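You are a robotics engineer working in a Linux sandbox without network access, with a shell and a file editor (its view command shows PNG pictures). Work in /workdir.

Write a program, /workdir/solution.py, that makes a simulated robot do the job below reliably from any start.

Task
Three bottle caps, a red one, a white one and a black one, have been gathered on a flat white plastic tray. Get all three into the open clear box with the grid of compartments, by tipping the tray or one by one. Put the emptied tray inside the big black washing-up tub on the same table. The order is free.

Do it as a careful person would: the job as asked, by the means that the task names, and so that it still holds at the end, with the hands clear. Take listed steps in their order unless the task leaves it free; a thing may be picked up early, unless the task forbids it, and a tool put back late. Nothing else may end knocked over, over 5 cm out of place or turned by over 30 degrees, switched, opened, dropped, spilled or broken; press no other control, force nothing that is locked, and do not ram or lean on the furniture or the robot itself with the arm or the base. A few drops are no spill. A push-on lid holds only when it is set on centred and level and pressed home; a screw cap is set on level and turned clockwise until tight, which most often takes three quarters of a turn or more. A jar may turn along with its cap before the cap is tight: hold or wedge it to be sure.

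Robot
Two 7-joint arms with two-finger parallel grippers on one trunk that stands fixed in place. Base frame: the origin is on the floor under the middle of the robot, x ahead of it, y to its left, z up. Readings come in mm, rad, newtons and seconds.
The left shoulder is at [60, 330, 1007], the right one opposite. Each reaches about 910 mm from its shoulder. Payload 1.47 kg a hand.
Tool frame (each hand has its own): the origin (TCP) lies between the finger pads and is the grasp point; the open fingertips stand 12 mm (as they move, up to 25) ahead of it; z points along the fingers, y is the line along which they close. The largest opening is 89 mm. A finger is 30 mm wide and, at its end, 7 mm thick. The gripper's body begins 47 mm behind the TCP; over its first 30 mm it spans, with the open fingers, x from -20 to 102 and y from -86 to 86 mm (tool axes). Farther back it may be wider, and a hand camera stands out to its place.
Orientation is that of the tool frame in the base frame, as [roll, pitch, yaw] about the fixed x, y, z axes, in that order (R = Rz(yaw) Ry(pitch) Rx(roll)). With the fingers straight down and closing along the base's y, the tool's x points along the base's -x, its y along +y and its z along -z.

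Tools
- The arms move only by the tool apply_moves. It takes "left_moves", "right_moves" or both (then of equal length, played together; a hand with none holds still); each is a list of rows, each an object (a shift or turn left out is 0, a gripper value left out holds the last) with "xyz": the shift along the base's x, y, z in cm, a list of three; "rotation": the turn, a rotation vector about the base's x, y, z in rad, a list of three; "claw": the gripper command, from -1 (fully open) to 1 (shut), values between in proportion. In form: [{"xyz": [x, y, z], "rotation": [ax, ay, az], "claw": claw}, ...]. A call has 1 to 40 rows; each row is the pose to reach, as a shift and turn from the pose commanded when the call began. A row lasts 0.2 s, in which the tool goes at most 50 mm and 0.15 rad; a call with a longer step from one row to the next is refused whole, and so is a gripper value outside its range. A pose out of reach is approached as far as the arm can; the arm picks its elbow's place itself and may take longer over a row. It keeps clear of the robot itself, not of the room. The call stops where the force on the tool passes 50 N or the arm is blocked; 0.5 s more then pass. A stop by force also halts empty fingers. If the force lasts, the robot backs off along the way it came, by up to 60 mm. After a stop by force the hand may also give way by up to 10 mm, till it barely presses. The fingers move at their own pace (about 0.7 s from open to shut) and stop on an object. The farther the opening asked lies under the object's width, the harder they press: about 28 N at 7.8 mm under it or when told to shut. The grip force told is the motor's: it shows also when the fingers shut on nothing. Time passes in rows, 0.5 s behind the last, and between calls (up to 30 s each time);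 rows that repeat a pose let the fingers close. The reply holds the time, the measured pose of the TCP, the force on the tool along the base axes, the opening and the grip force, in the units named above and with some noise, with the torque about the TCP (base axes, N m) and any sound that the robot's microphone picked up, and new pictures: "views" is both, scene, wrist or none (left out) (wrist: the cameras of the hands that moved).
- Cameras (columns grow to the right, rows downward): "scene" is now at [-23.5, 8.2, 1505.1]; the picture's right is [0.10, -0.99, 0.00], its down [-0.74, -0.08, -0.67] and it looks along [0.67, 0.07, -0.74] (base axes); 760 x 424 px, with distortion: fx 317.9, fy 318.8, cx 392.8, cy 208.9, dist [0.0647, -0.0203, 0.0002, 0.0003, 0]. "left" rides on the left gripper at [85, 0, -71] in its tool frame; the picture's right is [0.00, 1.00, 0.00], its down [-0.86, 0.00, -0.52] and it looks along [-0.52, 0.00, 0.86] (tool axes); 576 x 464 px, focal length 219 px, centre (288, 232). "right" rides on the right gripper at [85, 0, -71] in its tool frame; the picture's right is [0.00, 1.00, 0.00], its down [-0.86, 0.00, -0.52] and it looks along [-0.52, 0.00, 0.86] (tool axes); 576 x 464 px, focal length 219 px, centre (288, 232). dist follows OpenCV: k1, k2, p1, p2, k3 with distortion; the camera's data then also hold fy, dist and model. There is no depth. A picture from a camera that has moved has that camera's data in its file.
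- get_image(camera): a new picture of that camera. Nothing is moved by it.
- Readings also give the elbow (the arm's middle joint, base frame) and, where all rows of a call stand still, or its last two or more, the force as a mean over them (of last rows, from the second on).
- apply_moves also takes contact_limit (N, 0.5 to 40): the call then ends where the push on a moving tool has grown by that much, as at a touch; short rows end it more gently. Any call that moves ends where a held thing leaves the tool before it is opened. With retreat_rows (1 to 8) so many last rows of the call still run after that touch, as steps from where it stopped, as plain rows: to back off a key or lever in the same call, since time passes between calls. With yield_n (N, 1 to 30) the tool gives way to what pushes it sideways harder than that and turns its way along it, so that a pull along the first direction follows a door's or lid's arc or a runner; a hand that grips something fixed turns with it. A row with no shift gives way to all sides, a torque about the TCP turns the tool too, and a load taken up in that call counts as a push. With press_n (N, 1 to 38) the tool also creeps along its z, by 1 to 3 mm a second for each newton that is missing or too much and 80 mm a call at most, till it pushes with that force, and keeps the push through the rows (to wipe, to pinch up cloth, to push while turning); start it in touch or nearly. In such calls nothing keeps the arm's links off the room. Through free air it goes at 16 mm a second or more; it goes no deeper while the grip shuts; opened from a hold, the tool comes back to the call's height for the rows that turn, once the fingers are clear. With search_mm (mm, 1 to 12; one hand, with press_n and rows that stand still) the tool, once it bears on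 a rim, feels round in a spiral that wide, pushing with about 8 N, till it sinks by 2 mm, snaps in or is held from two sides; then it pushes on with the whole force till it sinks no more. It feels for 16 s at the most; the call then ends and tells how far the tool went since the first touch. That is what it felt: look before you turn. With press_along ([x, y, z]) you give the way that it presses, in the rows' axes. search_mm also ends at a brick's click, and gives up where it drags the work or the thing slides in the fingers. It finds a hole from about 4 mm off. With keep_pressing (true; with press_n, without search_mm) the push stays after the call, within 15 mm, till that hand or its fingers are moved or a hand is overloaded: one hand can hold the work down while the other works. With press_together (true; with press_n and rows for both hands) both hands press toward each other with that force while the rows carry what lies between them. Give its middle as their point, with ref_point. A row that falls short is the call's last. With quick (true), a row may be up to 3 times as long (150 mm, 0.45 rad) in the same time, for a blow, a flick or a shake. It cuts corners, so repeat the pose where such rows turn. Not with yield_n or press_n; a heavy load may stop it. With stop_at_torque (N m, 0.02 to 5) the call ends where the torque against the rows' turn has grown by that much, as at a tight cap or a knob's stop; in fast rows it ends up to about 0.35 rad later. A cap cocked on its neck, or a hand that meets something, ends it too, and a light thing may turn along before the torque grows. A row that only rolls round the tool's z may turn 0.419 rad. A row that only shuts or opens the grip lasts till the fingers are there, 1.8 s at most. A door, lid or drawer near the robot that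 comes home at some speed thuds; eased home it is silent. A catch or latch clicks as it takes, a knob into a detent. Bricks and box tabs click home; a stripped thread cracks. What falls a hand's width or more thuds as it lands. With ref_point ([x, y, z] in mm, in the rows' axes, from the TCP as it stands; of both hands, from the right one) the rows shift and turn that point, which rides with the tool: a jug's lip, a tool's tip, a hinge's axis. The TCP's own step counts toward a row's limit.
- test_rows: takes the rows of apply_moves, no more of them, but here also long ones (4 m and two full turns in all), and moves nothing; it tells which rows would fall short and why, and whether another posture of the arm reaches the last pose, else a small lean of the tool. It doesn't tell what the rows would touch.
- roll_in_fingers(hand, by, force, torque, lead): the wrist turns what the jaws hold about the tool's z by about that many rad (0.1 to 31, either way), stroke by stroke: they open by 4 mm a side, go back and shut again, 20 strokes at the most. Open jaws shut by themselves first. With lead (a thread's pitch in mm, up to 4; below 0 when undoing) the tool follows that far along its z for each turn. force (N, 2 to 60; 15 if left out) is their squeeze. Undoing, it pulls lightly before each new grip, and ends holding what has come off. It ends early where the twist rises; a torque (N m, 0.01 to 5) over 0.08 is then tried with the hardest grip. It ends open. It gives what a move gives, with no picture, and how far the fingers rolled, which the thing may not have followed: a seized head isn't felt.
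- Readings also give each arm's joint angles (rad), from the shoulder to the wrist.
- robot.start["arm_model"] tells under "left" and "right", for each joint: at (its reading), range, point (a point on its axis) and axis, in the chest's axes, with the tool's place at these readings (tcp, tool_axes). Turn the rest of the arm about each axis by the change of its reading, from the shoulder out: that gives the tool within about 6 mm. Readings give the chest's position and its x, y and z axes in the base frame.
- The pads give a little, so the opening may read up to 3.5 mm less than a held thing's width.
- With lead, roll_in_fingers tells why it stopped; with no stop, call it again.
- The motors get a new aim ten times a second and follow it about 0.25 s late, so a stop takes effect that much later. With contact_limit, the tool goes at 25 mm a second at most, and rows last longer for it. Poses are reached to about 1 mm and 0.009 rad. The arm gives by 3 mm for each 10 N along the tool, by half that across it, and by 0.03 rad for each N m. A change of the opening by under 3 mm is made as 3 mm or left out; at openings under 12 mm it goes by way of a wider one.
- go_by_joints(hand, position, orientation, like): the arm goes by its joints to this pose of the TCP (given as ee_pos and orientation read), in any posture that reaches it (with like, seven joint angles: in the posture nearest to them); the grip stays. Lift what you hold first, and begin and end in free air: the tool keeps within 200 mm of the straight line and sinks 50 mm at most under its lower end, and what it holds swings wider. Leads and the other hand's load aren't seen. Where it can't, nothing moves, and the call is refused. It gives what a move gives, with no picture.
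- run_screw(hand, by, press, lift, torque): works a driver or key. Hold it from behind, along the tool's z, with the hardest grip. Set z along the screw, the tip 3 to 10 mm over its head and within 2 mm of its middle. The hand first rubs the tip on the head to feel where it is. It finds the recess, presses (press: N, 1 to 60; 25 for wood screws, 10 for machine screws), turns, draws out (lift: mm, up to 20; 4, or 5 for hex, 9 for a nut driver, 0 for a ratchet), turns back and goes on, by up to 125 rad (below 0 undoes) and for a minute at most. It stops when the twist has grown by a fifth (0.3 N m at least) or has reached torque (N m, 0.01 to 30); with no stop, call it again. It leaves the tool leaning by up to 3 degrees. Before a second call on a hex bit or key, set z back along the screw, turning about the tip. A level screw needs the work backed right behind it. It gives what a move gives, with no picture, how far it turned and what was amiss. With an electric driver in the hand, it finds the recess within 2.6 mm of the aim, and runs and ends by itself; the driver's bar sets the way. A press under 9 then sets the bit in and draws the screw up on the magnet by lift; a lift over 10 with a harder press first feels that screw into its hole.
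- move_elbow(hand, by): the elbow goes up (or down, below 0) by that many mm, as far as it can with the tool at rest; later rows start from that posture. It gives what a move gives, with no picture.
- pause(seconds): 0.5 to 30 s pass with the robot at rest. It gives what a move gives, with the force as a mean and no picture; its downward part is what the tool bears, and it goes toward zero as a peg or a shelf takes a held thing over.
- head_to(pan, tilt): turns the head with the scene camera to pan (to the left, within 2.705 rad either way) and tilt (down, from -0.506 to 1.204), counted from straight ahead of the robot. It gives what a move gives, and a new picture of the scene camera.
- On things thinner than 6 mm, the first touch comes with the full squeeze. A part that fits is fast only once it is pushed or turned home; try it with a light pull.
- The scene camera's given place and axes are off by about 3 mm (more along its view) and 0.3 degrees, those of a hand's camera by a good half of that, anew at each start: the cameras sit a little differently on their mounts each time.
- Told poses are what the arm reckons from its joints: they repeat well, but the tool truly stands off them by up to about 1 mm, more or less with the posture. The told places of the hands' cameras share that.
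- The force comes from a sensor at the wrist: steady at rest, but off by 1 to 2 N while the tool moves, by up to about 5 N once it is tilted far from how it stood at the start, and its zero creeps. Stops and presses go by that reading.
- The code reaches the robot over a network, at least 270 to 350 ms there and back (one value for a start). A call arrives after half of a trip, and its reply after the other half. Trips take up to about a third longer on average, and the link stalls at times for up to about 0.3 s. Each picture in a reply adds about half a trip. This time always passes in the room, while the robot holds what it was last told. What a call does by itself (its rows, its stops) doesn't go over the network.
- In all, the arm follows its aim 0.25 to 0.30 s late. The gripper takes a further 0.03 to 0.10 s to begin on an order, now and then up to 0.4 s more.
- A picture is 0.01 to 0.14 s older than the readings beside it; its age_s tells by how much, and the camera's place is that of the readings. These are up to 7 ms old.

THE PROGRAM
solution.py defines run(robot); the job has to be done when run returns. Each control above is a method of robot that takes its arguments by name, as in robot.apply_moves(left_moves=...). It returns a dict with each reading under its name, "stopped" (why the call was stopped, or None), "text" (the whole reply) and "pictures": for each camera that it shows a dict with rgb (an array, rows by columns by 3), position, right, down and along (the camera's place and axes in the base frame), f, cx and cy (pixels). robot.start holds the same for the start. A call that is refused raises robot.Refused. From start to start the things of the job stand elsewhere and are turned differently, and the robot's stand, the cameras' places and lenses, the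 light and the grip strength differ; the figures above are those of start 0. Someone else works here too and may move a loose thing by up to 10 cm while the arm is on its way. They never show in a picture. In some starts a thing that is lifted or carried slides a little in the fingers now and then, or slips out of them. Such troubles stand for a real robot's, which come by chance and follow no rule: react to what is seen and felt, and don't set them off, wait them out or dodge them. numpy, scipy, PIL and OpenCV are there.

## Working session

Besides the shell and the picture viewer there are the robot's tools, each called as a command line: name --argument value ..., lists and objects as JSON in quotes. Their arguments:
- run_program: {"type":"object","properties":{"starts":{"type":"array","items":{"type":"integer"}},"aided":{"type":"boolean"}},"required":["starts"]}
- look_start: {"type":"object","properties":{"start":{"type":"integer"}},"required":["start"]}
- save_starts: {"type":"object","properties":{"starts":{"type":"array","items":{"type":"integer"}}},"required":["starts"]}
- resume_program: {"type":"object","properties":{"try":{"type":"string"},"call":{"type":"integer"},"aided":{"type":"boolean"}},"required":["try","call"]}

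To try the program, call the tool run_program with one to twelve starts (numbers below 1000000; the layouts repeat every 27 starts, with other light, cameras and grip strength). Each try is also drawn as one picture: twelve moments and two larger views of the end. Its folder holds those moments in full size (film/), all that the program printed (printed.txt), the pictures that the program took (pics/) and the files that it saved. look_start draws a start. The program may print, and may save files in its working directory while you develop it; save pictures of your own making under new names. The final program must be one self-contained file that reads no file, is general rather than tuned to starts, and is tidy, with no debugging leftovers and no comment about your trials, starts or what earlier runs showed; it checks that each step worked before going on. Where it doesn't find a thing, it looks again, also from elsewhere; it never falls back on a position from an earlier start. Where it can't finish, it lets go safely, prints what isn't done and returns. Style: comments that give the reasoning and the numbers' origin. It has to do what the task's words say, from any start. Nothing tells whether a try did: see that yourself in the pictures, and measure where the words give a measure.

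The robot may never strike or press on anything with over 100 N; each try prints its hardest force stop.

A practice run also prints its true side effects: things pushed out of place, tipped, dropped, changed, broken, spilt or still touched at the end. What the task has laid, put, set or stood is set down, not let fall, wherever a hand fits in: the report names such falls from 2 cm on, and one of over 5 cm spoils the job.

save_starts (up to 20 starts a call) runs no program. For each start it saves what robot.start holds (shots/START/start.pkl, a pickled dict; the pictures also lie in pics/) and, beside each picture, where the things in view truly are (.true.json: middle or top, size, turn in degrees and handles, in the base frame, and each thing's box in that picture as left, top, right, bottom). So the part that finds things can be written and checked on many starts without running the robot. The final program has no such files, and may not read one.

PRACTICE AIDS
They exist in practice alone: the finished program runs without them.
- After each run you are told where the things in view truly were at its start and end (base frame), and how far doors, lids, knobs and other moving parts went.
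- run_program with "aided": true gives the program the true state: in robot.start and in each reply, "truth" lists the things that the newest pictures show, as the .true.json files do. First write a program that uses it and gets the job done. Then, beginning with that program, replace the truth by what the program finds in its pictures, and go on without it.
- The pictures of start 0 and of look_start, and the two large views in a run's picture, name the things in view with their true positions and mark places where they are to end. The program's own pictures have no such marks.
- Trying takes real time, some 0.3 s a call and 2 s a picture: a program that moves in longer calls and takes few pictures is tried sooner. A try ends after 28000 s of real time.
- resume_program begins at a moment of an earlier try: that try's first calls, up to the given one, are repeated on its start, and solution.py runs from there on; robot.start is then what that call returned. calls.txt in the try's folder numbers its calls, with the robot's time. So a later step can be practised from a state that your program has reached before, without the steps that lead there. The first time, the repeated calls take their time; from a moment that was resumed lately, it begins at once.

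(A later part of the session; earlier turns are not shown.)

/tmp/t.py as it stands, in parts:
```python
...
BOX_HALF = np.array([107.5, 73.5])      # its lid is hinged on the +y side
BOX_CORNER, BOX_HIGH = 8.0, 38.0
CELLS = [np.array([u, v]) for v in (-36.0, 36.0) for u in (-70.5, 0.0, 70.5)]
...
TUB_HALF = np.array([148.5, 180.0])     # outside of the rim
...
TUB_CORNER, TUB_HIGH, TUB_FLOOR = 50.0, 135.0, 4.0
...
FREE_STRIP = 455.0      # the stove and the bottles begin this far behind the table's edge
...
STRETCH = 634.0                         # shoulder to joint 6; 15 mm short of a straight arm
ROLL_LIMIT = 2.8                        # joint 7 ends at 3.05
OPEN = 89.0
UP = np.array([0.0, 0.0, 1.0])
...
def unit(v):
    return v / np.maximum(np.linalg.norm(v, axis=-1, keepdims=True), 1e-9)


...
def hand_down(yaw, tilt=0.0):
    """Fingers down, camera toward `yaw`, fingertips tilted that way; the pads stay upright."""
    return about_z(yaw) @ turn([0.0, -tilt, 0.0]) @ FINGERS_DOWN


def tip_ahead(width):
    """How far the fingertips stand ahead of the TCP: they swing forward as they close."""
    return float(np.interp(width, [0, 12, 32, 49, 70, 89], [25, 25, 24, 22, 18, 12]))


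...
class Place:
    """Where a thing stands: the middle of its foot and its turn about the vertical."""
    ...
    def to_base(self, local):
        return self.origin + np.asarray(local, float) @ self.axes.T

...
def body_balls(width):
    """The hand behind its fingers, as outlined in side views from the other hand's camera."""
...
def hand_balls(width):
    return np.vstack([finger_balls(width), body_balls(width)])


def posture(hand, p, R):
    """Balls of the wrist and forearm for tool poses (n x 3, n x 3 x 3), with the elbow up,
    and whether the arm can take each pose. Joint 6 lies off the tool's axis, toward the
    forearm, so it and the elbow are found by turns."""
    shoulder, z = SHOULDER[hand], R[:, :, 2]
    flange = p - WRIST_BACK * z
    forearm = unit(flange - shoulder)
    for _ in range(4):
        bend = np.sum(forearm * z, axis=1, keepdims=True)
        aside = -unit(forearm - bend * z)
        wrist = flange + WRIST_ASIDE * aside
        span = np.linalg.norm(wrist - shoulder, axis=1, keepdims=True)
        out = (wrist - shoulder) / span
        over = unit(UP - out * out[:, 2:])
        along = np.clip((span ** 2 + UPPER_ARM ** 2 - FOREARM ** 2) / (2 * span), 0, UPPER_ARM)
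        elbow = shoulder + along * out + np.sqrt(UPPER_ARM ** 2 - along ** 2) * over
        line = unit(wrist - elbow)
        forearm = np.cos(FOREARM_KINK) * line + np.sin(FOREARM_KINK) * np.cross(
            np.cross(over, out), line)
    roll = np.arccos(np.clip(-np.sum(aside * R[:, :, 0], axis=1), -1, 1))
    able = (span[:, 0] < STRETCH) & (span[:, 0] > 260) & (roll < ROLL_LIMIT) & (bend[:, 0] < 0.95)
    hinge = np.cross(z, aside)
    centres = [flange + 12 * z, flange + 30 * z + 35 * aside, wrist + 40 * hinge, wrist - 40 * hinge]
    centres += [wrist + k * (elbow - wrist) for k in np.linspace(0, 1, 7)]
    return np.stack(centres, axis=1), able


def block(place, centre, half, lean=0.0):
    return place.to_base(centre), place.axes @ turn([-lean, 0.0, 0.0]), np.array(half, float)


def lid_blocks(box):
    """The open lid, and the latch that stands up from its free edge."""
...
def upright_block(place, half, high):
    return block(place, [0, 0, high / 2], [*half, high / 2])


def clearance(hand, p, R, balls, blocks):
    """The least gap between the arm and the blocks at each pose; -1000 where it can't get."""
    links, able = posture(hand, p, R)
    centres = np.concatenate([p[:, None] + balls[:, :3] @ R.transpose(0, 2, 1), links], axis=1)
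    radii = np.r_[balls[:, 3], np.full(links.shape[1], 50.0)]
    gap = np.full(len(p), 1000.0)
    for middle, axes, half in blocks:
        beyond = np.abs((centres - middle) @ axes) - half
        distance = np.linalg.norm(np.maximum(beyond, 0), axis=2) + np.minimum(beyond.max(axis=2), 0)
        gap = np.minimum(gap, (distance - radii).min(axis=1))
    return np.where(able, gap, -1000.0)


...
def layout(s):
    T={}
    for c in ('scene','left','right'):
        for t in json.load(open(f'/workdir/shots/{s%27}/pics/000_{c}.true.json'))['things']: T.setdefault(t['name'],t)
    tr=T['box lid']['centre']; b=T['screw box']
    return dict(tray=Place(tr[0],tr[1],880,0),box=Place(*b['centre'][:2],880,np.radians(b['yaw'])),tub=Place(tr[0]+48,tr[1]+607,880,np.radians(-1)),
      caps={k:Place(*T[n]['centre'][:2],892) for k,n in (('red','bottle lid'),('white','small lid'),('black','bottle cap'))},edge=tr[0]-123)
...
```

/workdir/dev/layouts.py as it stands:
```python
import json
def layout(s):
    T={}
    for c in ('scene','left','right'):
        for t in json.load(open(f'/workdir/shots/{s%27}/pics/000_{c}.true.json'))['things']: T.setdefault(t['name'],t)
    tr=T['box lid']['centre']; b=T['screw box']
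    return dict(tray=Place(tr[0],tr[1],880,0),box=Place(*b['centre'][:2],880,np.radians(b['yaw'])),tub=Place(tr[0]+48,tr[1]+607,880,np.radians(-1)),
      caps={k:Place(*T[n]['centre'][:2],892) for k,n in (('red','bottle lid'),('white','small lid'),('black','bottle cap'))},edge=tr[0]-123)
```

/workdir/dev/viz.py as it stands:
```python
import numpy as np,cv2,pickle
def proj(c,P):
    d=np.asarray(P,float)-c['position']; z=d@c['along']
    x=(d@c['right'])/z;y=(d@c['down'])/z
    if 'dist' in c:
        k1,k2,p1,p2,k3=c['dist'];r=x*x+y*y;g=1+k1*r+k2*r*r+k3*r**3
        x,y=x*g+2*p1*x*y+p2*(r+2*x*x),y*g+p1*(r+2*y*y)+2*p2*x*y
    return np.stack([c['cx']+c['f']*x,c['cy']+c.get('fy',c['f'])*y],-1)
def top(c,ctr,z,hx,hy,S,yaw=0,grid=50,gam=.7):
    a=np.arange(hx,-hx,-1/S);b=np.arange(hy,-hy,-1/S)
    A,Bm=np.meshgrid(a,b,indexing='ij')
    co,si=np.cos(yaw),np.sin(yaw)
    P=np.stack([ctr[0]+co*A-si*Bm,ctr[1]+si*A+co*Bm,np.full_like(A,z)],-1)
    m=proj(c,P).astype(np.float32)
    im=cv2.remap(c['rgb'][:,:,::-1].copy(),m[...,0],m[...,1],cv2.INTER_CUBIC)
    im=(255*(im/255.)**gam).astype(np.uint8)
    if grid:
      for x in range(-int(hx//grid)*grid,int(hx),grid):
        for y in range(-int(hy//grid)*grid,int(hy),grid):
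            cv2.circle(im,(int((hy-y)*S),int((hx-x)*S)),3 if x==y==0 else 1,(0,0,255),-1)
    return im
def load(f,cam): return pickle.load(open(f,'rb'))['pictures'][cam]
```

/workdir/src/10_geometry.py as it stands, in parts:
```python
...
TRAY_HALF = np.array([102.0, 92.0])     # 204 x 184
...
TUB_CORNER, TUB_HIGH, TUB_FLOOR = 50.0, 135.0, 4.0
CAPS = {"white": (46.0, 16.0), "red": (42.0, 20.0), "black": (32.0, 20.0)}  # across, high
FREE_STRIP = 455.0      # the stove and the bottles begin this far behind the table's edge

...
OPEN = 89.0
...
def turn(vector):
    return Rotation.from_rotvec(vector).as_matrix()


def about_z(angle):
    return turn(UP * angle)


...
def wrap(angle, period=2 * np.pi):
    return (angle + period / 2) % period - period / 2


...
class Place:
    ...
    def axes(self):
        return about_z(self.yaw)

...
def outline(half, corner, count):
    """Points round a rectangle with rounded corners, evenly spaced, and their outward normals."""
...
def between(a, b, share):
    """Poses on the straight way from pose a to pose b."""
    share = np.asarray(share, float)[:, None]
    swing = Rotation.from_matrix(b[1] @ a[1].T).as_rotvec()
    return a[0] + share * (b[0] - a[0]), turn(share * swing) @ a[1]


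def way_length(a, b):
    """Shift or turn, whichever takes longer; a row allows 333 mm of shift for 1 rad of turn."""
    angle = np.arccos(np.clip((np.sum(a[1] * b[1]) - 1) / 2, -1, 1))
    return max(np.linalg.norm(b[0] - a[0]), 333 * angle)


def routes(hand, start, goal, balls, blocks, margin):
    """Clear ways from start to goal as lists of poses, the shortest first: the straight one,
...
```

run_program --starts '[0]' --aided true

```text
start 0: the program ran to its end; ended at 31 s after 13 calls; force stops 0; side effects: none; picture: runs/006_start0/film.png
truly, at the start (base frame, mm): bottle lid middle [547.0, -302.0, 902.0], turned 88.0 degrees; screw box middle [740.0, -40.0, 899.0], turned 6.0 degrees; small lid middle [659.0, -204.0, 900.0], turned 162.0 degrees; bottle cap middle [650.0, -270.0, 902.0], turned -90.0 degrees; box lid middle [610.0, -270.0, 886.0], turned -90.0 degrees; wash tub top [658.0, 337.0, 884.0], turned -91.0 degrees; screw box latch middle [731.0, 51.0, 1085.0], turned to 62.0 degrees (shut 0.0, open 100.0); screw box lid middle [731.0, 50.0, 991.0], turned to 96.0 degrees (shut 0.0, open 100.0)
truly, at the end (base frame, mm): bottle lid middle [547.0, -302.0, 902.0], turned 88.0 degrees; screw box middle [740.0, -40.0, 899.0], turned 6.0 degrees; small lid middle [659.0, -204.0, 900.0], turned 162.0 degrees; bottle cap middle [650.0, -270.0, 902.0], turned -90.0 degrees; box lid middle [610.0, -270.0, 886.0], turned -90.0 degrees; wash tub top [658.0, 337.0, 884.0], turned -91.0 degrees; screw box latch middle [731.0, 51.0, 1085.0], turned to 62.0 degrees (shut 0.0, open 100.0); screw box lid middle [731.0, 50.0, 991.0], turned to 96.0 degrees (shut 0.0, open 100.0); washing-up tub middle [658.0, 337.0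, 947.0], turned -91.0 degrees
truly, parts that move: screw box latch turns from 0 (shut) to 100 (open) degrees: 62 at the start, 62 to 62 on the way, 62 at the end; screw box lid turns from 0 (shut) to 100 (open) degrees: 96 at the start, 96 to 96 on the way, 96 at the end; left stove knob turns from 0 (shut) to 160 (open) degrees: 0 at the start, 0 to 0 on the way, 0 at the end; igniter button slides from 0 (shut) to 5 (open) mm: -0 at the start, -0 to -0 on the way, -0 at the end; right stove knob turns from 0 (shut) to 160 (open) degrees: 0 at the start, 0 to 0 on the way, 0 at the end
gj left True [-0.04 -0.56 -0.12  1.86 -0.07  1.83 -0.16] [-0.059, -0.557, -0.112, 1.862, -0.063, 1.833, -0.166] [329.7, 399.8, 1199.8] 3.5 None
gj right True [ 0.13 -0.32  0.26  1.89  0.08  1.57  0.38] [0.15, -0.318, 0.248, 1.883, 0.08, 1.569, 0.389] [399.9, -159.8, 1130.1] 7.7 None
right -> [ 700 -330 1010] [699.9, -330.1, 1010.7] None [-0.044, 0.363, 0.052, 1.525, -0.021, 0.991, 0.01] [0.1, -0.1, 0.1] 88.8
gj left True [ 0.26 -0.02  0.26  1.74  1.03  1.05  1.71] [0.237, -0.019, 0.281, 1.747, 1.038, 1.047, 1.707] [479.8, -85.2, 1205.2] 14.5 None
it found no way there; nothing moved
gj left True [-0.04 -0.56 -0.12  1.86 -0.07  1.83 -0.16] [-0.042, -0.555, -0.124, 1.859, -0.066, 1.836, -0.162] [329.4, 400.5, 1199.9] 21.2 None
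gj right True [-0.   -0.58 -0.    1.88 -0.    1.84 -0.  ] [-0.005, -0.578, 0.005, 1.88, 0.0, 1.836, 0.002] [330.6, -329.8, 1200.1] 24.1 None
right -> [ 480 -450 1000] [479.7, -450.2, 1000.6] None [-0.066, -0.131, -0.201, 2.084, -0.03, 1.189, -0.255] [-0.2, 0.4, -0.2] 88.8
left -> [ 560  100 1150] [559.4, 101.2, 1150.7] None [0.262, 0.347, 0.239, 1.066, -0.077, 1.735, 0.026] [0.1, 0.0, 0.0] 88.8
it found no way there; nothing moved
```

```bash
cd /workdir; cat src/10_geometry.py > /tmp/t.py; cat >> /tmp/t.py <<'E'
import sys; sys.path.insert(0,'dev')
from viz import *
out=[]
for n,cam,S,roi in (('w0','left',3,(60,60,520,380)),('w2','scene',2,(300,0,760,424))):
    c=load(f'runs/006_start0/{n}.pkl',cam); s=pickle.load(open(f'runs/006_start0/{n}s.pkl','rb'))
    p=np.array(s['right_ee_pos']);R=Rotation.from_euler('xyz',s['right_orientation']).as_matrix()
    L,_=posture('right',p[None],R[None]); hb=hand_balls(89)
    C=np.vstack([L[0],p+hb[:,:3]@R.T]);rad=np.r_[[50]*len(L[0]),hb[:,3]]
    print(L[0][-1],s['right_elbow'])
    im=cv2.resize(c['rgb'][:,:,::-1],None,fx=S,fy=S,interpolation=cv2.INTER_CUBIC)
    for q,r in zip(C,rad):
        d=unit(q-c['position']);a=unit(np.cross(d,UP));b=np.cross(d,a);t=np.linspace(0,6.3,40)[:,None]
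        m=(proj(c,q+r*(np.cos(t)*a+np.sin(t)*b))+.5)*S
        cv2.polylines(im,[m.astype(np.int32)],False,(0,0,255),1)
    im=im[roi[1]*S:roi[3]*S,roi[0]*S:roi[2]*S]
    if n=='w0': im=im[::-1,::-1]
    out.append(cv2.resize(im,(int(im.shape[1]*640/im.shape[0]),640),interpolation=cv2.INTER_AREA))
cv2.imwrite('pics/v.png',np.hstack(out))
E
python3 /tmp/t.py
```

```text
[ 212.23676367 -330.13356125 1262.83049066] [213.0, -334.0, 1261.9]
[ 212.245654   -330.10767439 1262.82521229] [213.0, -334.0, 1261.9]
```

View /workdir/pics/v.png

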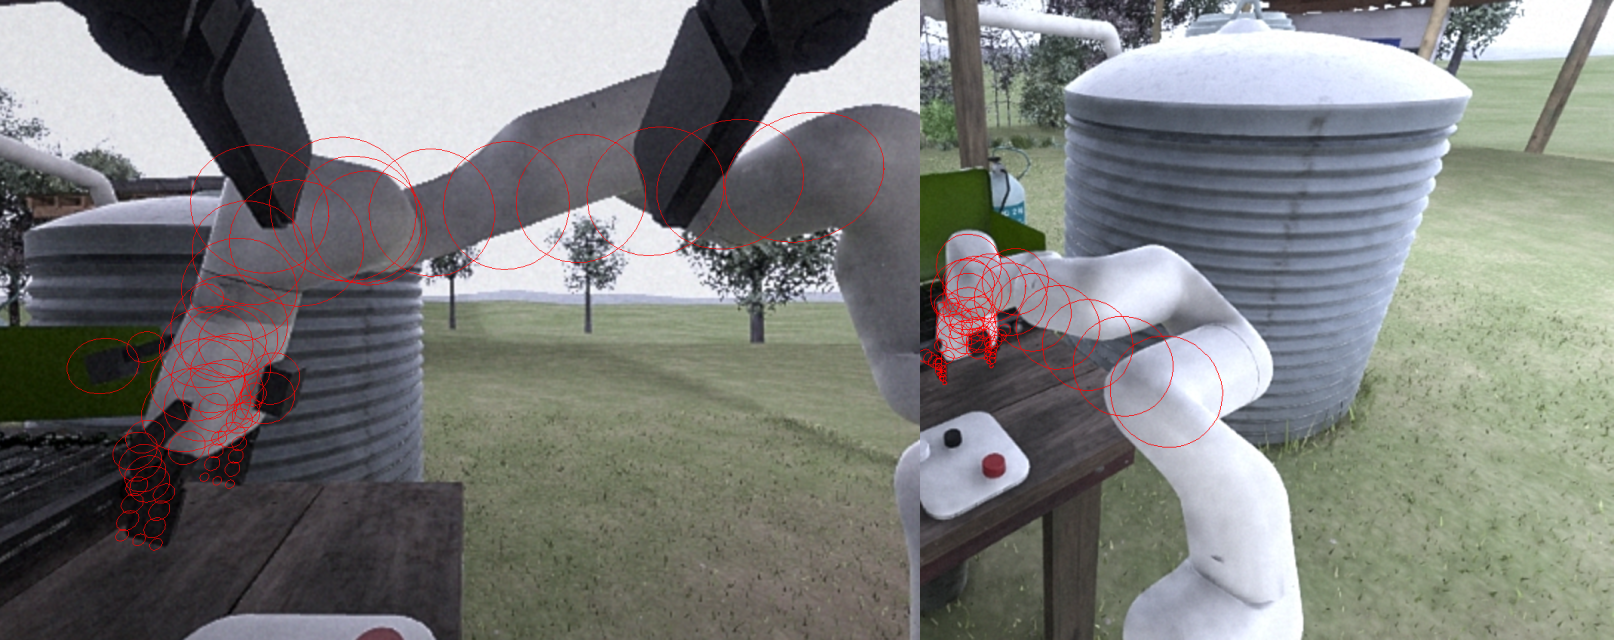

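```bash
cd /workdir; python3 - <<'E'
s=open('src/10_geometry.py').read()
s=s.replace("np.full(links.shape[1], 50.0)","np.full(links.shape[1], LINK_RADIUS)")
s=s.replace("ROLL_LIMIT =","LINK_RADIUS = 44.0                      # of the wrist and the forearm's underside\nROLL_LIMIT =")
s=s.replace("wrist + 40 * hinge, wrist - 40 * hinge]","wrist + 45 * hinge, wrist - 45 * hinge]")
open('src/10_geometry.py','w').write(s)
E
cat src/10_geometry.py dev/layouts.py > /tmp/t.py; cat >> /tmp/t.py <<'E'
import time
for s in (4,7,13,21,22,26):
  for hand,dz in (('right',-8),('right',8),('left',-8)):
    L=layout(s);box=L['box']
    blocks=lid_blocks(box)+[upright_block(L['tub'],TUB_HALF,TUB_HIGH),block(Place(L['edge']+FREE_STRIP+200,0,880),[0,0,150],[200,900,200])]
    out=[]
    for ci,c in enumerate(CELLS):
        C=[(y,t) for y in np.radians(np.arange(0,360,7.5)) for t in np.radians(np.arange(-30,41,2.5))]
        R=np.array([hand_down(*a) for a in C]);w=50
        tip=box.to_base([*c,BOX_HIGH+dz]);p=tip-R[:,:,2]*tip_ahead(w)
        g=np.minimum(clearance(hand,p,R,body_balls(w),blocks+[upright_block(box,BOX_HALF,BOX_HIGH-8)]),clearance(hand,p+[0,0,35-dz],R,hand_balls(w),blocks))
        t=np.abs(np.degrees([a[1] for a in C]))
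        ok=g>15
        if ok.any(): k=np.argmin(np.where(ok,t-np.minimum(g,30)*.01,1e3)); out.append('%2d(%2d)'%(t[k]+.01,g[k]))
        else: out.append('--(%2d)'%max(g.max(),-9))
    print(s,hand,dz,round(box.x),round(box.y),round(np.degrees(box.yaw)),' '.join(out),sep='\t')
E
python3 /tmp/t.py
```

```text
4	right	-8	652	37	120	17(17) --(12) --(14) --(-1) --(-4) --(-3)
4	right	8	652	37	120	12(23) 25(19) 15(21) --( 0) --(-4) --(-2)
4	left	-8	652	37	120	15(15)  2(30)  0(31) --(14) 15(15) 12(15)
7	right	-8	787	-13	-149	--(-9) 25(29) 10(33) --(-9) 40(17) 20(16)
7	right	8	787	-13	-149	--(-9) 25(45) 10(49) --(-9) 40(17) 20(16)
7	left	-8	787	-13	-149	30(19) 22(30) 12(32) --(-9) 37(16) 27(23)
13	right	-8	779	-191	27	 2(33) 15(32) 30(20) 12(15) 37(16) --( 6)
13	right	8	779	-191	27	 2(49) 15(42) 30(33) 12(16) 37(16) --( 7)
13	left	-8	779	-191	27	--(-9) --(-9) --(-9) --(-9) --(-9) --(-9)
21	right	-8	772	31	-165	--(-9) 27(28) 15(32) --(-9) --(12) 30(15)
21	right	8	772	31	-165	--(-9) 27(36) 15(40) --(-9) --(12) 30(15)
21	left	-8	772	31	-165	40(22) 17(17)  5(33) --( 9) 27(17) 15(18)
22	right	-8	784	-144	155	--( 0) 20(26) 10(29) --(-9) --( 0) --(13)
22	right	8	784	-144	155	--(11) 20(36) 10(31) --(-9) --( 0) --(13)
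22	left	-8	784	-144	155	--(-9) --(-9) 32(20) --(-9) --(-9) 37(15)
26	right	-8	740	-72	156	40(16) 17(22)  7(33) --(-8) --( 0) --(14)
26	right	8	740	-72	156	40(25) 17(35)  7(44) --(-7) --( 2) --(14)
26	left	-8	740	-72	156	--(-9) 25(29) 10(33) --(-9) 37(15) 17(15)
```

```bash
cd /workdir; cat > src/30_arm.py <<'E'


# ----------------------------------------------------------------------------
# Moving
# ----------------------------------------------------------------------------
class Setback(Exception):
    """A step did not go as planned; the hand is made safe and the step is tried anew."""


class Arm:
    def __init__(self, robot, hand, readings):
        self.robot, self.hand, self.readings = robot, hand, readings

    def reading(self, name):
        return self.readings[f"{self.hand}_{name}"]

    @property
    def pose(self):
        return (np.array(self.reading("ee_pos"), float),
                Rotation.from_euler("xyz", self.reading("orientation")).as_matrix())

    @property
    def width(self):
        return float(self.reading("width"))

    def rows(self, poses, widths=None):
        p0, R0 = self.pose
        rows = [{"xyz": ((p - p0) / 10).tolist(),
                 "rotation": Rotation.from_matrix(R @ R0.T).as_rotvec().tolist()} for p, R in poses]
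        for row, width in zip(rows, widths or []):
            row["claw"] = float(np.clip(1 - 2 * width / OPEN, -1, 1))
        return {f"{self.hand}_moves": rows}

    def play(self, poses, widths=None, touch=None):
        """One row for each pose. Tells why the robot stopped early, or None."""
        limit = {"contact_limit": touch} if touch else {}
        for k in range(0, len(poses), 40):
            rows = self.rows(poses[k:k + 40], widths[k:k + 40] if widths else None)
            self.readings.update(self.robot.apply_moves(**rows, **limit))
            if self.readings["stopped"]:
                return self.readings["stopped"]
        return None

    def line(self, goal, step):
        """Poses along the straight way to goal, `step` apart and closer at both ends."""
        count = max(1, int(np.ceil(way_length(self.pose, goal) / step)))
        stride = np.r_[0.5, np.ones(count - 1), 0.5]
        return list(zip(*between(self.pose, goal, np.cumsum(stride) / count)))

    def move(self, goal, step=35.0, width=None, touch=None):
        """Straight to goal; anything met on the way is a setback."""
        poses = self.line(goal, step)
        stopped = self.play(poses, None if width is None else [width] * len(poses), touch)
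        if stopped or way_length(self.pose, goal) > 10:
            raise Setback(f"the {self.hand} hand did not get there ({stopped or 'out of reach'})")

    def feel(self, goal, force, step=2.0):
        """Creeps toward goal and tells whether it met something. The stop acts 0.25 s late,
        so 2 mm a row keeps the overshoot under 3 mm, which is about 8 N."""
        return self.play(self.line(goal, step), touch=force) is not None

    def shifted(self, by):
        p, R = self.pose
        return p + by, R

    def fingers(self, width):
        self.play([self.pose] * 2, [width] * 2)

    def can_follow(self, poses):
        return "fall short" not in self.robot.test_rows(**self.rows(poses))["text"]

    def travel(self, goal, balls, blocks, margin=22.0, step=35.0):
        """To goal on a way that the model finds clear and the robot says it can follow."""
        for _, way in zip(range(12), routes(self.hand, self.pose, goal, balls, blocks, margin)):
            if self.can_follow(way):
                for pose in way:
                    self.move(pose, step)
                return
        raise Setback(f"no clear way for the {self.hand} hand")

    def park(self):
        """High beside the shoulder, short of the table and out of the head camera's view.
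        The posture named has the elbow up, which is the one that `posture` models."""
        p, R = parking(self.hand)
        self.readings.update(self.robot.go_by_joints(
            hand=self.hand, position=p.tolist(),
            orientation=Rotation.from_matrix(R).as_euler("xyz").tolist(),
            like=[-0.3, -0.55, -0.3, 1.75, -0.15, 1.9, 0.0]))

    def look(self):
        return self.robot.get_image(camera=self.hand)["pictures"][self.hand]


def parking(hand):
    side = 1 if hand == "left" else -1
    return np.array([290.0, side * 490.0, 1230.0]), hand_down(side * 0.6)
E
cat > dev/exp_tray.py <<'E'

import pickle
TR={}
def upd(r):
    for t in r.get('truth',[]): TR[t['name']]=t
class Spy:
    def __init__(s,r): s.r=r; s.start=r.start; s.Refused=r.Refused; upd(r.start)
    def __getattr__(s,n):
        def f(**k):
            r=getattr(s.r,n)(**k); upd(r)
            if 'left_ee_pos' in r:
                h='left' if 'left_moves' in k or k.get('hand')=='left' else 'right'
                print(n,r['t'],h,r[h+'_ee_pos'],r[h+'_joint angles'],r[h+'_width'],r[h+'_grasp_force'],r[h+'_wrist_force'],(r['stopped'] or '')[:70],[l for l in r['text'].split('\n') if 'sound' in l or 'hear' in l])
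            elif n=='test_rows': print(n,r['text'][:250])
            return r
        return f
def tray_now(robot):
    robot.get_image(camera='scene'); t=TR['box lid']; print('   TRAY',t); return Place(*t['centre'][:2],880,wrap(np.radians(t['yaw']+90),np.pi))
def side_grip(beta):
    z=np.array([np.cos(beta),-np.sin(beta),0]);y=-UP
    return np.c_[np.cross(y,z),y,z]
def run(robot):
    robot=Spy(robot); rd=dict(robot.start)
    L,Rr=Arm(robot,'left',rd),Arm(robot,'right',rd)
    L.park();Rr.park();rd.update(robot.head_to(pan=0.,tilt=.8))
    tray=tray_now(robot); edge=tray.x-123
    b=TR['screw box'];box=Place(*b['centre'][:2],880,np.radians(b['yaw']))
    tub=Place(tray.x+48,tray.y+607,880,np.radians(-1))
    table=block(Place(edge+400,tray.y+600,780),[0,0,50],[400,1000,50])
    blocks=lid_blocks(box)+[upright_block(box,BOX_HALF,BOX_HIGH),upright_block(tub,TUB_HALF,TUB_HIGH),table]
    # caps out of the way: just set them on the table
    for k,(n,c) in enumerate((('small lid','white'),('bottle lid','red'),('bottle cap','black'))):
        for _ in range(2):
            robot.get_image(camera='scene'); q=np.array(TR[n]['centre']);d=CAPS[c][0]
            R=hand_down(0,.2);p=np.r_[q[:2],899]-R[:,2]*22
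            Rr.move((p+[0,0,50],R),width=d+16)
        Rr.move((p,R),10);Rr.fingers(d-5);Rr.move((p+[0,0,40],R))
        p=np.array([edge+50+70*k,tray.y-220,887])-R[:,2]*22
        Rr.move((p+[0,0,52],R));Rr.move((p,R),10);Rr.fingers(d+4);Rr.move((p+[0,0,60],R))
    tray=tray_now(robot)
    R=hand_down(0,.35);w=70
    tip=np.array([tray.x+102+30,tray.y,880+5+3]);p=tip-R[:,2]*tip_ahead(w)
    Rr.move((p+[0,0,40],R),width=w);Rr.move((p+[0,0,5],R),10);print(Rr.feel((p-[0,0,10],R),3))
    p=Rr.pose[0]+[0,0,3];Rr.move((p,R))
    Rr.move((p-[16+tray.x-102-(edge-55),0,0],R),8)
    Rr.move(Rr.shifted([10,0,60]))
    tray=tray_now(robot)
    Rr.move((np.array([edge+20,tray.y,1100]),hand_down(0)));Rr.look()
    Rr.move(parking('right'))
    beta=np.radians(38);G=side_grip(beta);g=np.array([-102+8,-15,6.])
    R=tray.axes@G;p=tray.to_base(g)
    L.fingers(60)
    L.travel((p-R[:,2]*65,R),hand_balls(60),blocks+[upright_block(tray,TRAY_HALF,12)])
    L.look();tray=tray_now(robot)
    L.move((p,R),8,touch=4);L.fingers(0);tray_now(robot)
    L.move(L.shifted([0,0,25]),8);tray_now(robot);L.look()
    o,_=outline(TRAY_HALF-8,40,40);load=np.c_[(o+[0,0,6]-g)@G,np.full(40,10.)]
    balls=np.vstack([hand_balls(12),load])
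    th=np.radians(50)
    def slope(a): return tub.axes@about_z(np.pi/2)@turn([0,a,0])
    pivot=tub.to_base([0,127,TUB_FLOOR])
    p=pivot+slope(th)@(g-[102,0,0]);R=slope(th)@G
    L.travel((p+[0,-25,155],R),balls,blocks,step=25);tray_now(robot)
    L.move((p+[0,0,12],R),15);L.feel((p-[0,0,8],R),1.5);tray_now(robot)
    def ramp(t,a,b,s,w):
        c=pivot+slope(t)@[-204,-9,0];R=slope(a)@side_grip(b)
        return c+slope(a)@[s,-s*np.tan(b),0]-R@[0,w/2,tip_ahead(w)],R
    W=list(np.linspace(16,89,10))
    L.play([ramp(th,th,beta,28,w) for w in W],W);tray_now(robot)
    r=np.radians
    keys=np.array([[th,th,beta,28],[r(30),r(54),r(28),28],[r(10.5),r(60),r(20),28],[r(6.5),r(68),r(20),14]])
    for a,b in zip(keys,keys[1:]):
        L.play([ramp(*(a+(b-a)*k),89) for k in np.linspace(0,1,11)[1:]]);tray_now(robot);L.look()
    L.move(L.shifted(-slope(r(68))[:,0]*30),4);tray_now(robot)
    L.move(L.shifted([0,20,180]));tray_now(robot)
    L.move(parking('left'))
E
cat src/10_geometry.py src/30_arm.py dev/exp_tray.py > solution.py
```

```text
(no output)
```

run_program --starts '[0]' --aided true

```text
start 0: the program crashed; ended at 54 s after 30 calls; force stops 0; side effects: none; picture: runs/007_start0/film.png
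truly, at the start (base frame, mm): bottle lid middle [547.0, -302.0, 902.0], turned 88.0 degrees; screw box middle [740.0, -40.0, 899.0], turned 6.0 degrees; small lid middle [659.0, -204.0, 900.0], turned 162.0 degrees; bottle cap middle [650.0, -270.0, 902.0], turned -90.0 degrees; box lid middle [610.0, -270.0, 886.0], turned -90.0 degrees; wash tub top [658.0, 337.0, 884.0], turned -91.0 degrees; screw box latch middle [731.0, 51.0, 1085.0], turned to 62.0 degrees (shut 0.0, open 100.0); screw box lid middle [731.0, 50.0, 991.0], turned to 96.0 degrees (shut 0.0, open 100.0)
truly, at the end (base frame, mm): bottle lid middle [606.0, -491.0, 890.0], turned 87.0 degrees; screw box middle [740.0, -40.0, 899.0], turned 6.0 degrees; small lid middle [536.0, -491.0, 888.0], turned 163.0 degrees; bottle cap middle [650.0, -270.0, 902.0], turned -90.0 degrees; box lid middle [610.0, -270.0, 886.0], turned -90.0 degrees; wash tub top [658.0, 337.0, 884.0], turned -91.0 degrees; igniter button middle [933.0, -212.0, 911.0], slid to -0.0 (shut 0.0, open 5.0); wood screw middle [812.0, -76.0, 887.0], turned 118.0 degrees; wood screw middle [747.0, -84.0, 887.0], turned 110.0 degrees; wood screw middle [742.0, -68.0, 887.0], turned 76.0 degrees; left stove knob middle [929.0, -307.0, 911.0], turned to 0.0 degrees (shut 0.0, open 160.0); wood screw middle [816.0, -60.0, 887.0], turned 73.0 degrees; wood screw middle [806.0, -46.0, 887.0], turned 122.0 degrees; wood screw middle [740.0, -54.0, 887.0], turned 117.0 degrees; wood screw middle [668.0, -75.0, 887.0], turned 75.0 degrees; wood screw middle [736.0, 3.0, 887.0], turned 79.0 degrees
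truly, parts that move: screw box latch turns from 0 (shut) to 100 (open) degrees: 62 at the start, 62 to 62 on the way, 62 at the end; screw box lid turns from 0 (shut) to 100 (open) degrees: 96 at the start, 96 to 96 on the way, 96 at the end; igniter button slides from 0 (shut) to 5 (open) mm: -0 at the start, -0 to -0 on the way, -0 at the end; left stove knob turns from 0 (shut) to 160 (open) degrees: 0 at the start, 0 to 0 on the way, 0 at the end; right stove knob turns from 0 (shut) to 160 (open) degrees: 0 at the start, 0 to 0 on the way, 0 at the end
]  []
apply_moves 25.6 right [532.3, -490.0, 960.6] [-0.297, -0.023, -0.052, 2.14, 0.08, 0.841, -0.394] 44.4 16.4 [0.0, 0.1, -0.4]  []
apply_moves 27.8 right [532.7, -490.2, 909.2] [-0.295, 0.045, -0.054, 2.222, 0.12, 0.689, -0.443] 44.4 16.7 [-0.1, -0.2, 1.1]  []
apply_moves 29.3 right [532.6, -490.2, 909.2] [-0.295, 0.045, -0.054, 2.222, 0.12, 0.691, -0.442] 49.6 0.0 [-0.1, -0.1, 0.0]  []
apply_moves 30.7 right [532.4, -489.5, 968.6] [-0.291, -0.035, -0.058, 2.133, 0.082, 0.855, -0.396] 49.6 0.1 [0.0, -0.4, -0.1]  []
apply_moves 33.5 right [542.9, -302.0, 970.2] [-0.106, -0.093, 0.166, 2.192, 0.005, 0.84, 0.058] 57.6 0.1 [-0.1, 0.0, 0.2]  []
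apply_moves 35.2 right [542.4, -302.0, 970.0] [-0.106, -0.094, 0.164, 2.194, 0.009, 0.84, 0.056] 57.6 0.1 [0.0, 0.1, 0.2]  []
apply_moves 37.3 right [542.4, -301.7, 920.7] [-0.105, -0.028, 0.168, 2.274, -0.016, 0.696, 0.07] 57.6 0.1 [-0.2, 0.1, 0.2]  []
apply_moves 39.3 right [542.5, -301.8, 921.2] [-0.105, -0.028, 0.168, 2.274, -0.014, 0.698, 0.07] 41.6 16.8 [0.1, 0.0, 0.1]  []
apply_moves 40.7 right [542.8, -302.4, 960.5] [-0.103, -0.082, 0.162, 2.21, -0.002, 0.812, 0.059] 41.6 16.5 [-0.2, 0.1, -0.3]  []
apply_moves 43.0 right [603.0, -490.3, 960.2] [-0.288, 0.192, -0.019, 1.88, 0.079, 0.881, -0.344] 41.6 16.7 [0.3, 0.0, 0.1]  []
apply_moves 45.3 right [602.4, -489.2, 909.1] [-0.288, 0.248, -0.016, 1.96, 0.091, 0.745, -0.367] 41.6 16.3 [0.3, 0.5, 0.5]  []
apply_moves 46.8 right [602.4, -489.2, 909.1] [-0.288, 0.248, -0.016, 1.96, 0.091, 0.747, -0.367] 45.6 0.1 [0.3, 0.2, -0.1]  []
apply_moves 48.2 right [602.2, -490.8, 968.4] [-0.288, 0.182, -0.023, 1.871, 0.086, 0.899, -0.354] 45.6 0.1 [0.0, 0.4, -0.5]  []
apply_moves 51.4 right [645.4, -269.2, 970.5] [0.003, 0.253, 0.117, 1.772, -0.063, 0.922, 0.147] 48.8 0.1 [-0.1, -0.2, 0.2]  []
apply_moves 54.3 right [793.4, -210.3, 969.8] [0.145, 1.091, 0.126, 0.414, -0.15, 1.445, 0.197] 48.8 0.0 [0.1, -0.1, -0.1]  []
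Traceback (most recent call last):
  File "solution.py", line 368, in run
    Rr.move((p+[0,0,50],R),width=d+16)
    ~~~~~~~^^^^^^^^^^^^^^^^^^^^^^^^^^^
  File "solution.py", line 291, in move
    raise Setback(f"the {self.hand} hand did not get there ({stopped or 'out of reach'})")
<run_path>.Setback: the right hand did not get there (out of reach)
```

```bash
cd /workdir; sed -i "s/    for t in r.get('truth',\[\]): TR\[t\['name'\]\]=t/    for t in r.get('truth',[]):\n        if t['name']=='bottle cap' and t.get('size')!=[32.0,32.0,20.0]: print('other',t); continue\n        TR[t['name']]=t/" dev/exp_tray.py; sed -i 's/FREE_STRIP = 455.0 /FREE_STRIP = 430.0 /' src/10_geometry.py; cat src/10_geometry.py src/30_arm.py dev/exp_tray.py > solution.py
```

```text
(no output)
```

run_program --starts '[0]' --aided true

```text
start 0: the program ran to its end; ended at 157 s after 83 calls; force stops 0; side effects: none; picture: runs/008_start0/film.png
truly, at the start (base frame, mm): bottle lid middle [547.0, -302.0, 902.0], turned 88.0 degrees; screw box middle [740.0, -40.0, 899.0], turned 6.0 degrees; small lid middle [659.0, -204.0, 900.0], turned 162.0 degrees; bottle cap middle [650.0, -270.0, 902.0], turned -90.0 degrees; box lid middle [610.0, -270.0, 886.0], turned -90.0 degrees; wash tub top [658.0, 337.0, 884.0], turned -91.0 degrees; screw box latch middle [731.0, 51.0, 1085.0], turned to 62.0 degrees (shut 0.0, open 100.0); screw box lid middle [731.0, 50.0, 991.0], turned to 96.0 degrees (shut 0.0, open 100.0)
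truly, at the end (base frame, mm): bottle lid middle [607.0, -492.0, 890.0], turned 88.0 degrees; screw box middle [740.0, -40.0, 899.0], turned 6.0 degrees; small lid middle [532.0, -491.0, 888.0], turned 164.0 degrees; bottle cap middle [675.0, -492.0, 890.0], turned -82.0 degrees; box lid middle [654.0, 371.0, 890.0], turned 2.0 degrees; wash tub top [656.0, 340.0, 884.0], turned -91.0 degrees
truly, parts that move: screw box latch turns from 0 (shut) to 100 (open) degrees: 62 at the start, 62 to 62 on the way, 62 at the end; screw box lid turns from 0 (shut) to 100 (open) degrees: 96 at the start, 96 to 96 on the way, 96 at the end; igniter button slides from 0 (shut) to 5 (open) mm: -0 at the start, -0 to -0 on the way, -0 at the end; left stove knob turns from 0 (shut) to 160 (open) degrees: 0 at the start, 0 to 0 on the way, 0 at the end; right stove knob turns from 0 (shut) to 160 (open) degrees: 0 at the start, 0 to 0 on the way, 0 at the end
 left [672.8, 317.7, 1192.5] [0.585, 0.037, -0.379, 1.689, -0.857, 0.937, 0.305] 12.0 28.2 [-0.6, -0.3, -0.6]  []
   TRAY {'name': 'box lid', 'centre': [653.0, 381.0, 1118.0], 'size': [184.0, 204.0, 12.0], 'yaw': 1.0, 'tilt': 50, 'foot_top_z': [1034.0, 1203.0]}
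apply_moves 130.1 left [673.0, 341.8, 1051.0] [0.52, 0.089, -0.415, 1.986, -1.098, 0.648, 0.627] 12.0 27.7 [0.4, -0.9, 0.1]  []
apply_moves 131.8 left [673.0, 342.3, 1047.0] [0.518, 0.094, -0.415, 1.99, -1.103, 0.644, 0.634] 12.0 28.0 [-0.4, -0.1, -0.5] stopped in row 4 (left hand): the force on the tool changed by as much []
   TRAY {'name': 'box lid', 'centre': [653.0, 405.0, 972.0], 'size': [184.0, 204.0, 12.0], 'yaw': 0.0, 'tilt': 50, 'foot_top_z': [888.0, 1057.0]}
apply_moves 135.2 left [682.5, 379.1, 1054.6] [0.461, 0.108, -0.445, 1.969, -1.075, 0.576, 0.557] 88.8 0.5 [-0.3, -0.4, 0.1]  []
   TRAY {'name': 'box lid', 'centre': [655.0, 407.0, 964.0], 'size': [184.0, 204.0, 12.0], 'yaw': 4.0, 'tilt': 49, 'foot_top_z': [884.0, 1045.0]}
apply_moves 138.5 left [676.3, 332.3, 998.2] [0.496, 0.227, -0.372, 1.897, -0.853, 0.738, 0.541] 88.8 0.3 [-0.5, -0.6, 0.2]  []
   TRAY {'name': 'box lid', 'centre': [655.0, 385.0, 936.0], 'size': [184.0, 204.0, 12.0], 'yaw': 3.0, 'tilt': 27, 'foot_top_z': [884.0, 989.0]}
apply_moves 142.4 left [672.5, 310.5, 928.7] [0.459, 0.365, -0.314, 1.841, -0.658, 0.766, 0.51] 88.8 0.3 [-0.3, -0.7, -0.1]  []
   TRAY {'name': 'box lid', 'centre': [655.0, 373.0, 902.0], 'size': [184.0, 204.0, 12.0], 'yaw': 2.0, 'tilt': 7, 'foot_top_z': [884.0, 920.0]}
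apply_moves 146.3 left [667.4, 304.0, 921.8] [0.391, 0.33, -0.271, 1.89, -0.517, 0.681, 0.424] 88.8 0.1 [-0.6, -0.3, 0.4]  []
   TRAY {'name': 'box lid', 'centre': [654.0, 371.0, 890.0], 'size': [184.0, 204.0, 12.0], 'yaw': 2.0, 'tilt': 0, 'foot_top_z': [884.0, 896.0]}
apply_moves 150.1 left [667.2, 291.7, 949.3] [0.405, 0.298, -0.257, 1.85, -0.499, 0.756, 0.408] 88.8 0.0 [-0.5, -0.2, 0.3]  []
   TRAY {'name': 'box lid', 'centre': [654.0, 371.0, 890.0], 'size': [184.0, 204.0, 12.0], 'yaw': 2.0, 'tilt': 0, 'foot_top_z': [884.0, 896.0]}
apply_moves 152.8 left [666.5, 312.2, 1129.6] [0.372, 0.202, -0.234, 1.477, -0.387, 1.176, 0.161] 88.8 0.2 [-0.5, -0.2, 0.2]  []
   TRAY {'name': 'box lid', 'centre': [654.0, 371.0, 890.0], 'size': [184.0, 204.0, 12.0], 'yaw': 2.0, 'tilt': 0, 'foot_top_z': [884.0, 896.0]}
apply_moves 157.0 left [290.0, 490.3, 1230.2] [0.161, -0.581, -0.415, 1.717, -0.241, 1.955, 0.314] 88.8 0.2 [-0.2, -0.4, 0.4]  []
```

```bash
cd /workdir; awk '/TRAY/{n++} n>=2' runs/008_start0/printed.txt | head -32 | cut -c1-230; grep other runs/008_start0/printed.txt | head -2
```

```text
   TRAY {'name': 'box lid', 'centre': [610.0, -270.0, 886.0], 'size': [184.0, 204.0, 12.0], 'yaw': -90.0, 'tilt': 0, 'foot_top_z': [880.0, 892.0]}
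other {'name': 'bottle cap', 'centre': [1050.0, -110.0, 1058.0], 'size': [32.0, 32.0, 26.0], 'yaw': -115.0, 'tilt': 0, 'foot_top_z': [1045.0, 1071.0]}
other {'name': 'bottle cap', 'centre': [1000.0, -27.0, 1045.0], 'size': [24.0, 24.0, 16.0], 'yaw': -115.0, 'tilt': 0, 'foot_top_z': [1037.0, 1053.0]}
apply_moves 73.8 right [736.5, -270.0, 945.0] [0.023, 0.489, 0.089, 1.566, -0.103, 0.74, 0.161] 69.6 0.0 [0.0, -0.1, 0.4]  []
other {'name': 'bottle cap', 'centre': [1050.0, -110.0, 1058.0], 'size': [32.0, 32.0, 26.0], 'yaw': -115.0, 'tilt': 0, 'foot_top_z': [1045.0, 1071.0]}
other {'name': 'bottle cap', 'centre': [1000.0, -27.0, 1045.0], 'size': [24.0, 24.0, 16.0], 'yaw': -115.0, 'tilt': 0, 'foot_top_z': [1037.0, 1053.0]}
apply_moves 75.7 right [735.7, -269.7, 909.8] [0.033, 0.525, 0.077, 1.613, -0.12, 0.658, 0.176] 69.6 0.0 [-0.3, -0.2, 0.3]  []
other {'name': 'bottle cap', 'centre': [1050.0, -110.0, 1058.0], 'size': [32.0, 32.0, 26.0], 'yaw': -115.0, 'tilt': 0, 'foot_top_z': [1045.0, 1071.0]}
other {'name': 'bottle cap', 'centre': [1000.0, -27.0, 1045.0], 'size': [24.0, 24.0, 16.0], 'yaw': -115.0, 'tilt': 0, 'foot_top_z': [1037.0, 1053.0]}
apply_moves 78.0 right [735.6, -270.7, 902.0] [0.031, 0.534, 0.077, 1.621, -0.122, 0.641, 0.176] 69.6 0.8 [-0.4, -0.2, 0.9] stopped in row 8 (right hand): the force on the tool changed by as muc []
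True
other {'name': 'bottle cap', 'centre': [1050.0, -110.0, 1058.0], 'size': [32.0, 32.0, 26.0], 'yaw': -115.0, 'tilt': 0, 'foot_top_z': [1045.0, 1071.0]}
other {'name': 'bottle cap', 'centre': [1000.0, -27.0, 1045.0], 'size': [24.0, 24.0, 16.0], 'yaw': -115.0, 'tilt': 0, 'foot_top_z': [1037.0, 1053.0]}
apply_moves 79.3 right [735.4, -270.2, 905.4] [0.021, 0.531, 0.087, 1.62, -0.108, 0.646, 0.157] 69.6 0.0 [-0.2, -0.2, 0.3]  []
apply_moves 82.8 right [643.3, -270.7, 904.2] [0.03, 0.251, 0.082, 2.037, -0.119, 0.517, 0.199] 69.6 0.4 [0.5, -0.3, 0.7]  []
other {'name': 'bottle cap', 'centre': [1000.0, -27.0, 1045.0], 'size': [24.0, 24.0, 16.0], 'yaw': -115.0, 'tilt': 0, 'foot_top_z': [1037.0, 1053.0]}
other {'name': 'bottle cap', 'centre': [1050.0, -110.0, 1058.0], 'size': [32.0, 32.0, 26.0], 'yaw': -115.0, 'tilt': 0, 'foot_top_z': [1045.0, 1071.0]}
apply_moves 84.4 right [654.0, -270.9, 964.4] [0.024, 0.201, 0.091, 1.918, -0.091, 0.682, 0.171] 69.6 0.0 [0.2, -0.2, -0.1]  []
other {'name': 'bottle cap', 'centre': [1000.0, -27.0, 1045.0], 'size': [24.0, 24.0, 16.0], 'yaw': -115.0, 'tilt': 0, 'foot_top_z': [1037.0, 1053.0]}
other {'name': 'bottle cap', 'centre': [1050.0, -110.0, 1058.0], 'size': [32.0, 32.0, 26.0], 'yaw': -115.0, 'tilt': 0, 'foot_top_z': [1045.0, 1071.0]}
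   TRAY {'name': 'box lid', 'centre': [530.0, -269.0, 886.0], 'size': [184.0, 204.0, 12.0], 'yaw': -90.0, 'tilt': 0, 'foot_top_z': [880.0, 892.0]}
apply_moves 87.3 right [507.1, -268.9, 1099.9] [0.03, -0.089, 0.103, 1.758, 0.005, 1.471, 0.129] 69.6 0.0 [0.3, -0.4, -0.2]  []
apply_moves 90.8 right [289.2, -489.9, 1230.0] [-0.236, -0.517, -0.215, 1.726, -0.108, 1.92, 0.143] 69.6 0.0 [0.1, -0.6, -0.1]  []
apply_moves 92.3 left [290.0, 490.0, 1229.9] [-0.29, -0.51, -0.182, 1.726, -0.096, 1.916, 0.119] 60.0 0.1 [-0.2, -0.1, 0.1]  []
test_rows every row is in reach
apply_moves 100.4 left [384.3, -244.4, 886.1] [1.089, 0.571, 0.15, 2.096, -2.548, 1.208, 1.241] 60.0 0.2 [-0.5, -0.1, 0.1]  []
   TRAY {'name': 'box lid', 'centre': [530.0, -269.0, 886.0], 'size': [184.0, 204.0, 12.0], 'yaw': -90.0, 'tilt': 0, 'foot_top_z': [880.0, 892.0]}
apply_moves 105.1 left [436.9, -283.3, 886.3] [1.04, 0.698, 0.127, 1.855, -2.601, 1.086, 1.208] 60.0 0.1 [-0.4, -0.1, -0.2]  []
apply_moves 106.7 left [436.5, -283.6, 886.7] [1.04, 0.698, 0.127, 1.857, -2.601, 1.086, 1.208] 12.0 28.1 [-0.6, 0.0, 0.9]  []
   TRAY {'name': 'box lid', 'centre': [530.0, -269.0, 886.0], 'size': [184.0, 204.0, 12.0], 'yaw': -90.0, 'tilt': 0, 'foot_top_z': [880.0, 893.0]}
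apply_moves 109.1 left [436.3, -283.2, 910.8] [1.033, 0.642, 0.133, 1.871, -2.587, 1.052, 1.183] 12.0 27.8 [-0.5, -0.1, -1.2]  []
   TRAY {'name': 'box lid', 'centre': [530.0, -268.0, 910.0], 'size': [184.0, 204.0, 12.0], 'yaw': -90.0, 'tilt': 0, 'foot_top_z': [904.0, 916.0]}
other {'name': 'bottle cap', 'centre': [1000.0, -27.0, 1045.0], 'size': [24.0, 24.0, 16.0], 'yaw': -115.0, 'tilt': 0, 'foot_top_z': [1037.0, 1053.0]}
other {'name': 'bottle cap', 'centre': [1050.0, -110.0, 1058.0], 'size': [32.0, 32.0, 26.0], 'yaw': -115.0, 'tilt': 0, 'foot_top_z': [1045.0, 1071.0]}
```

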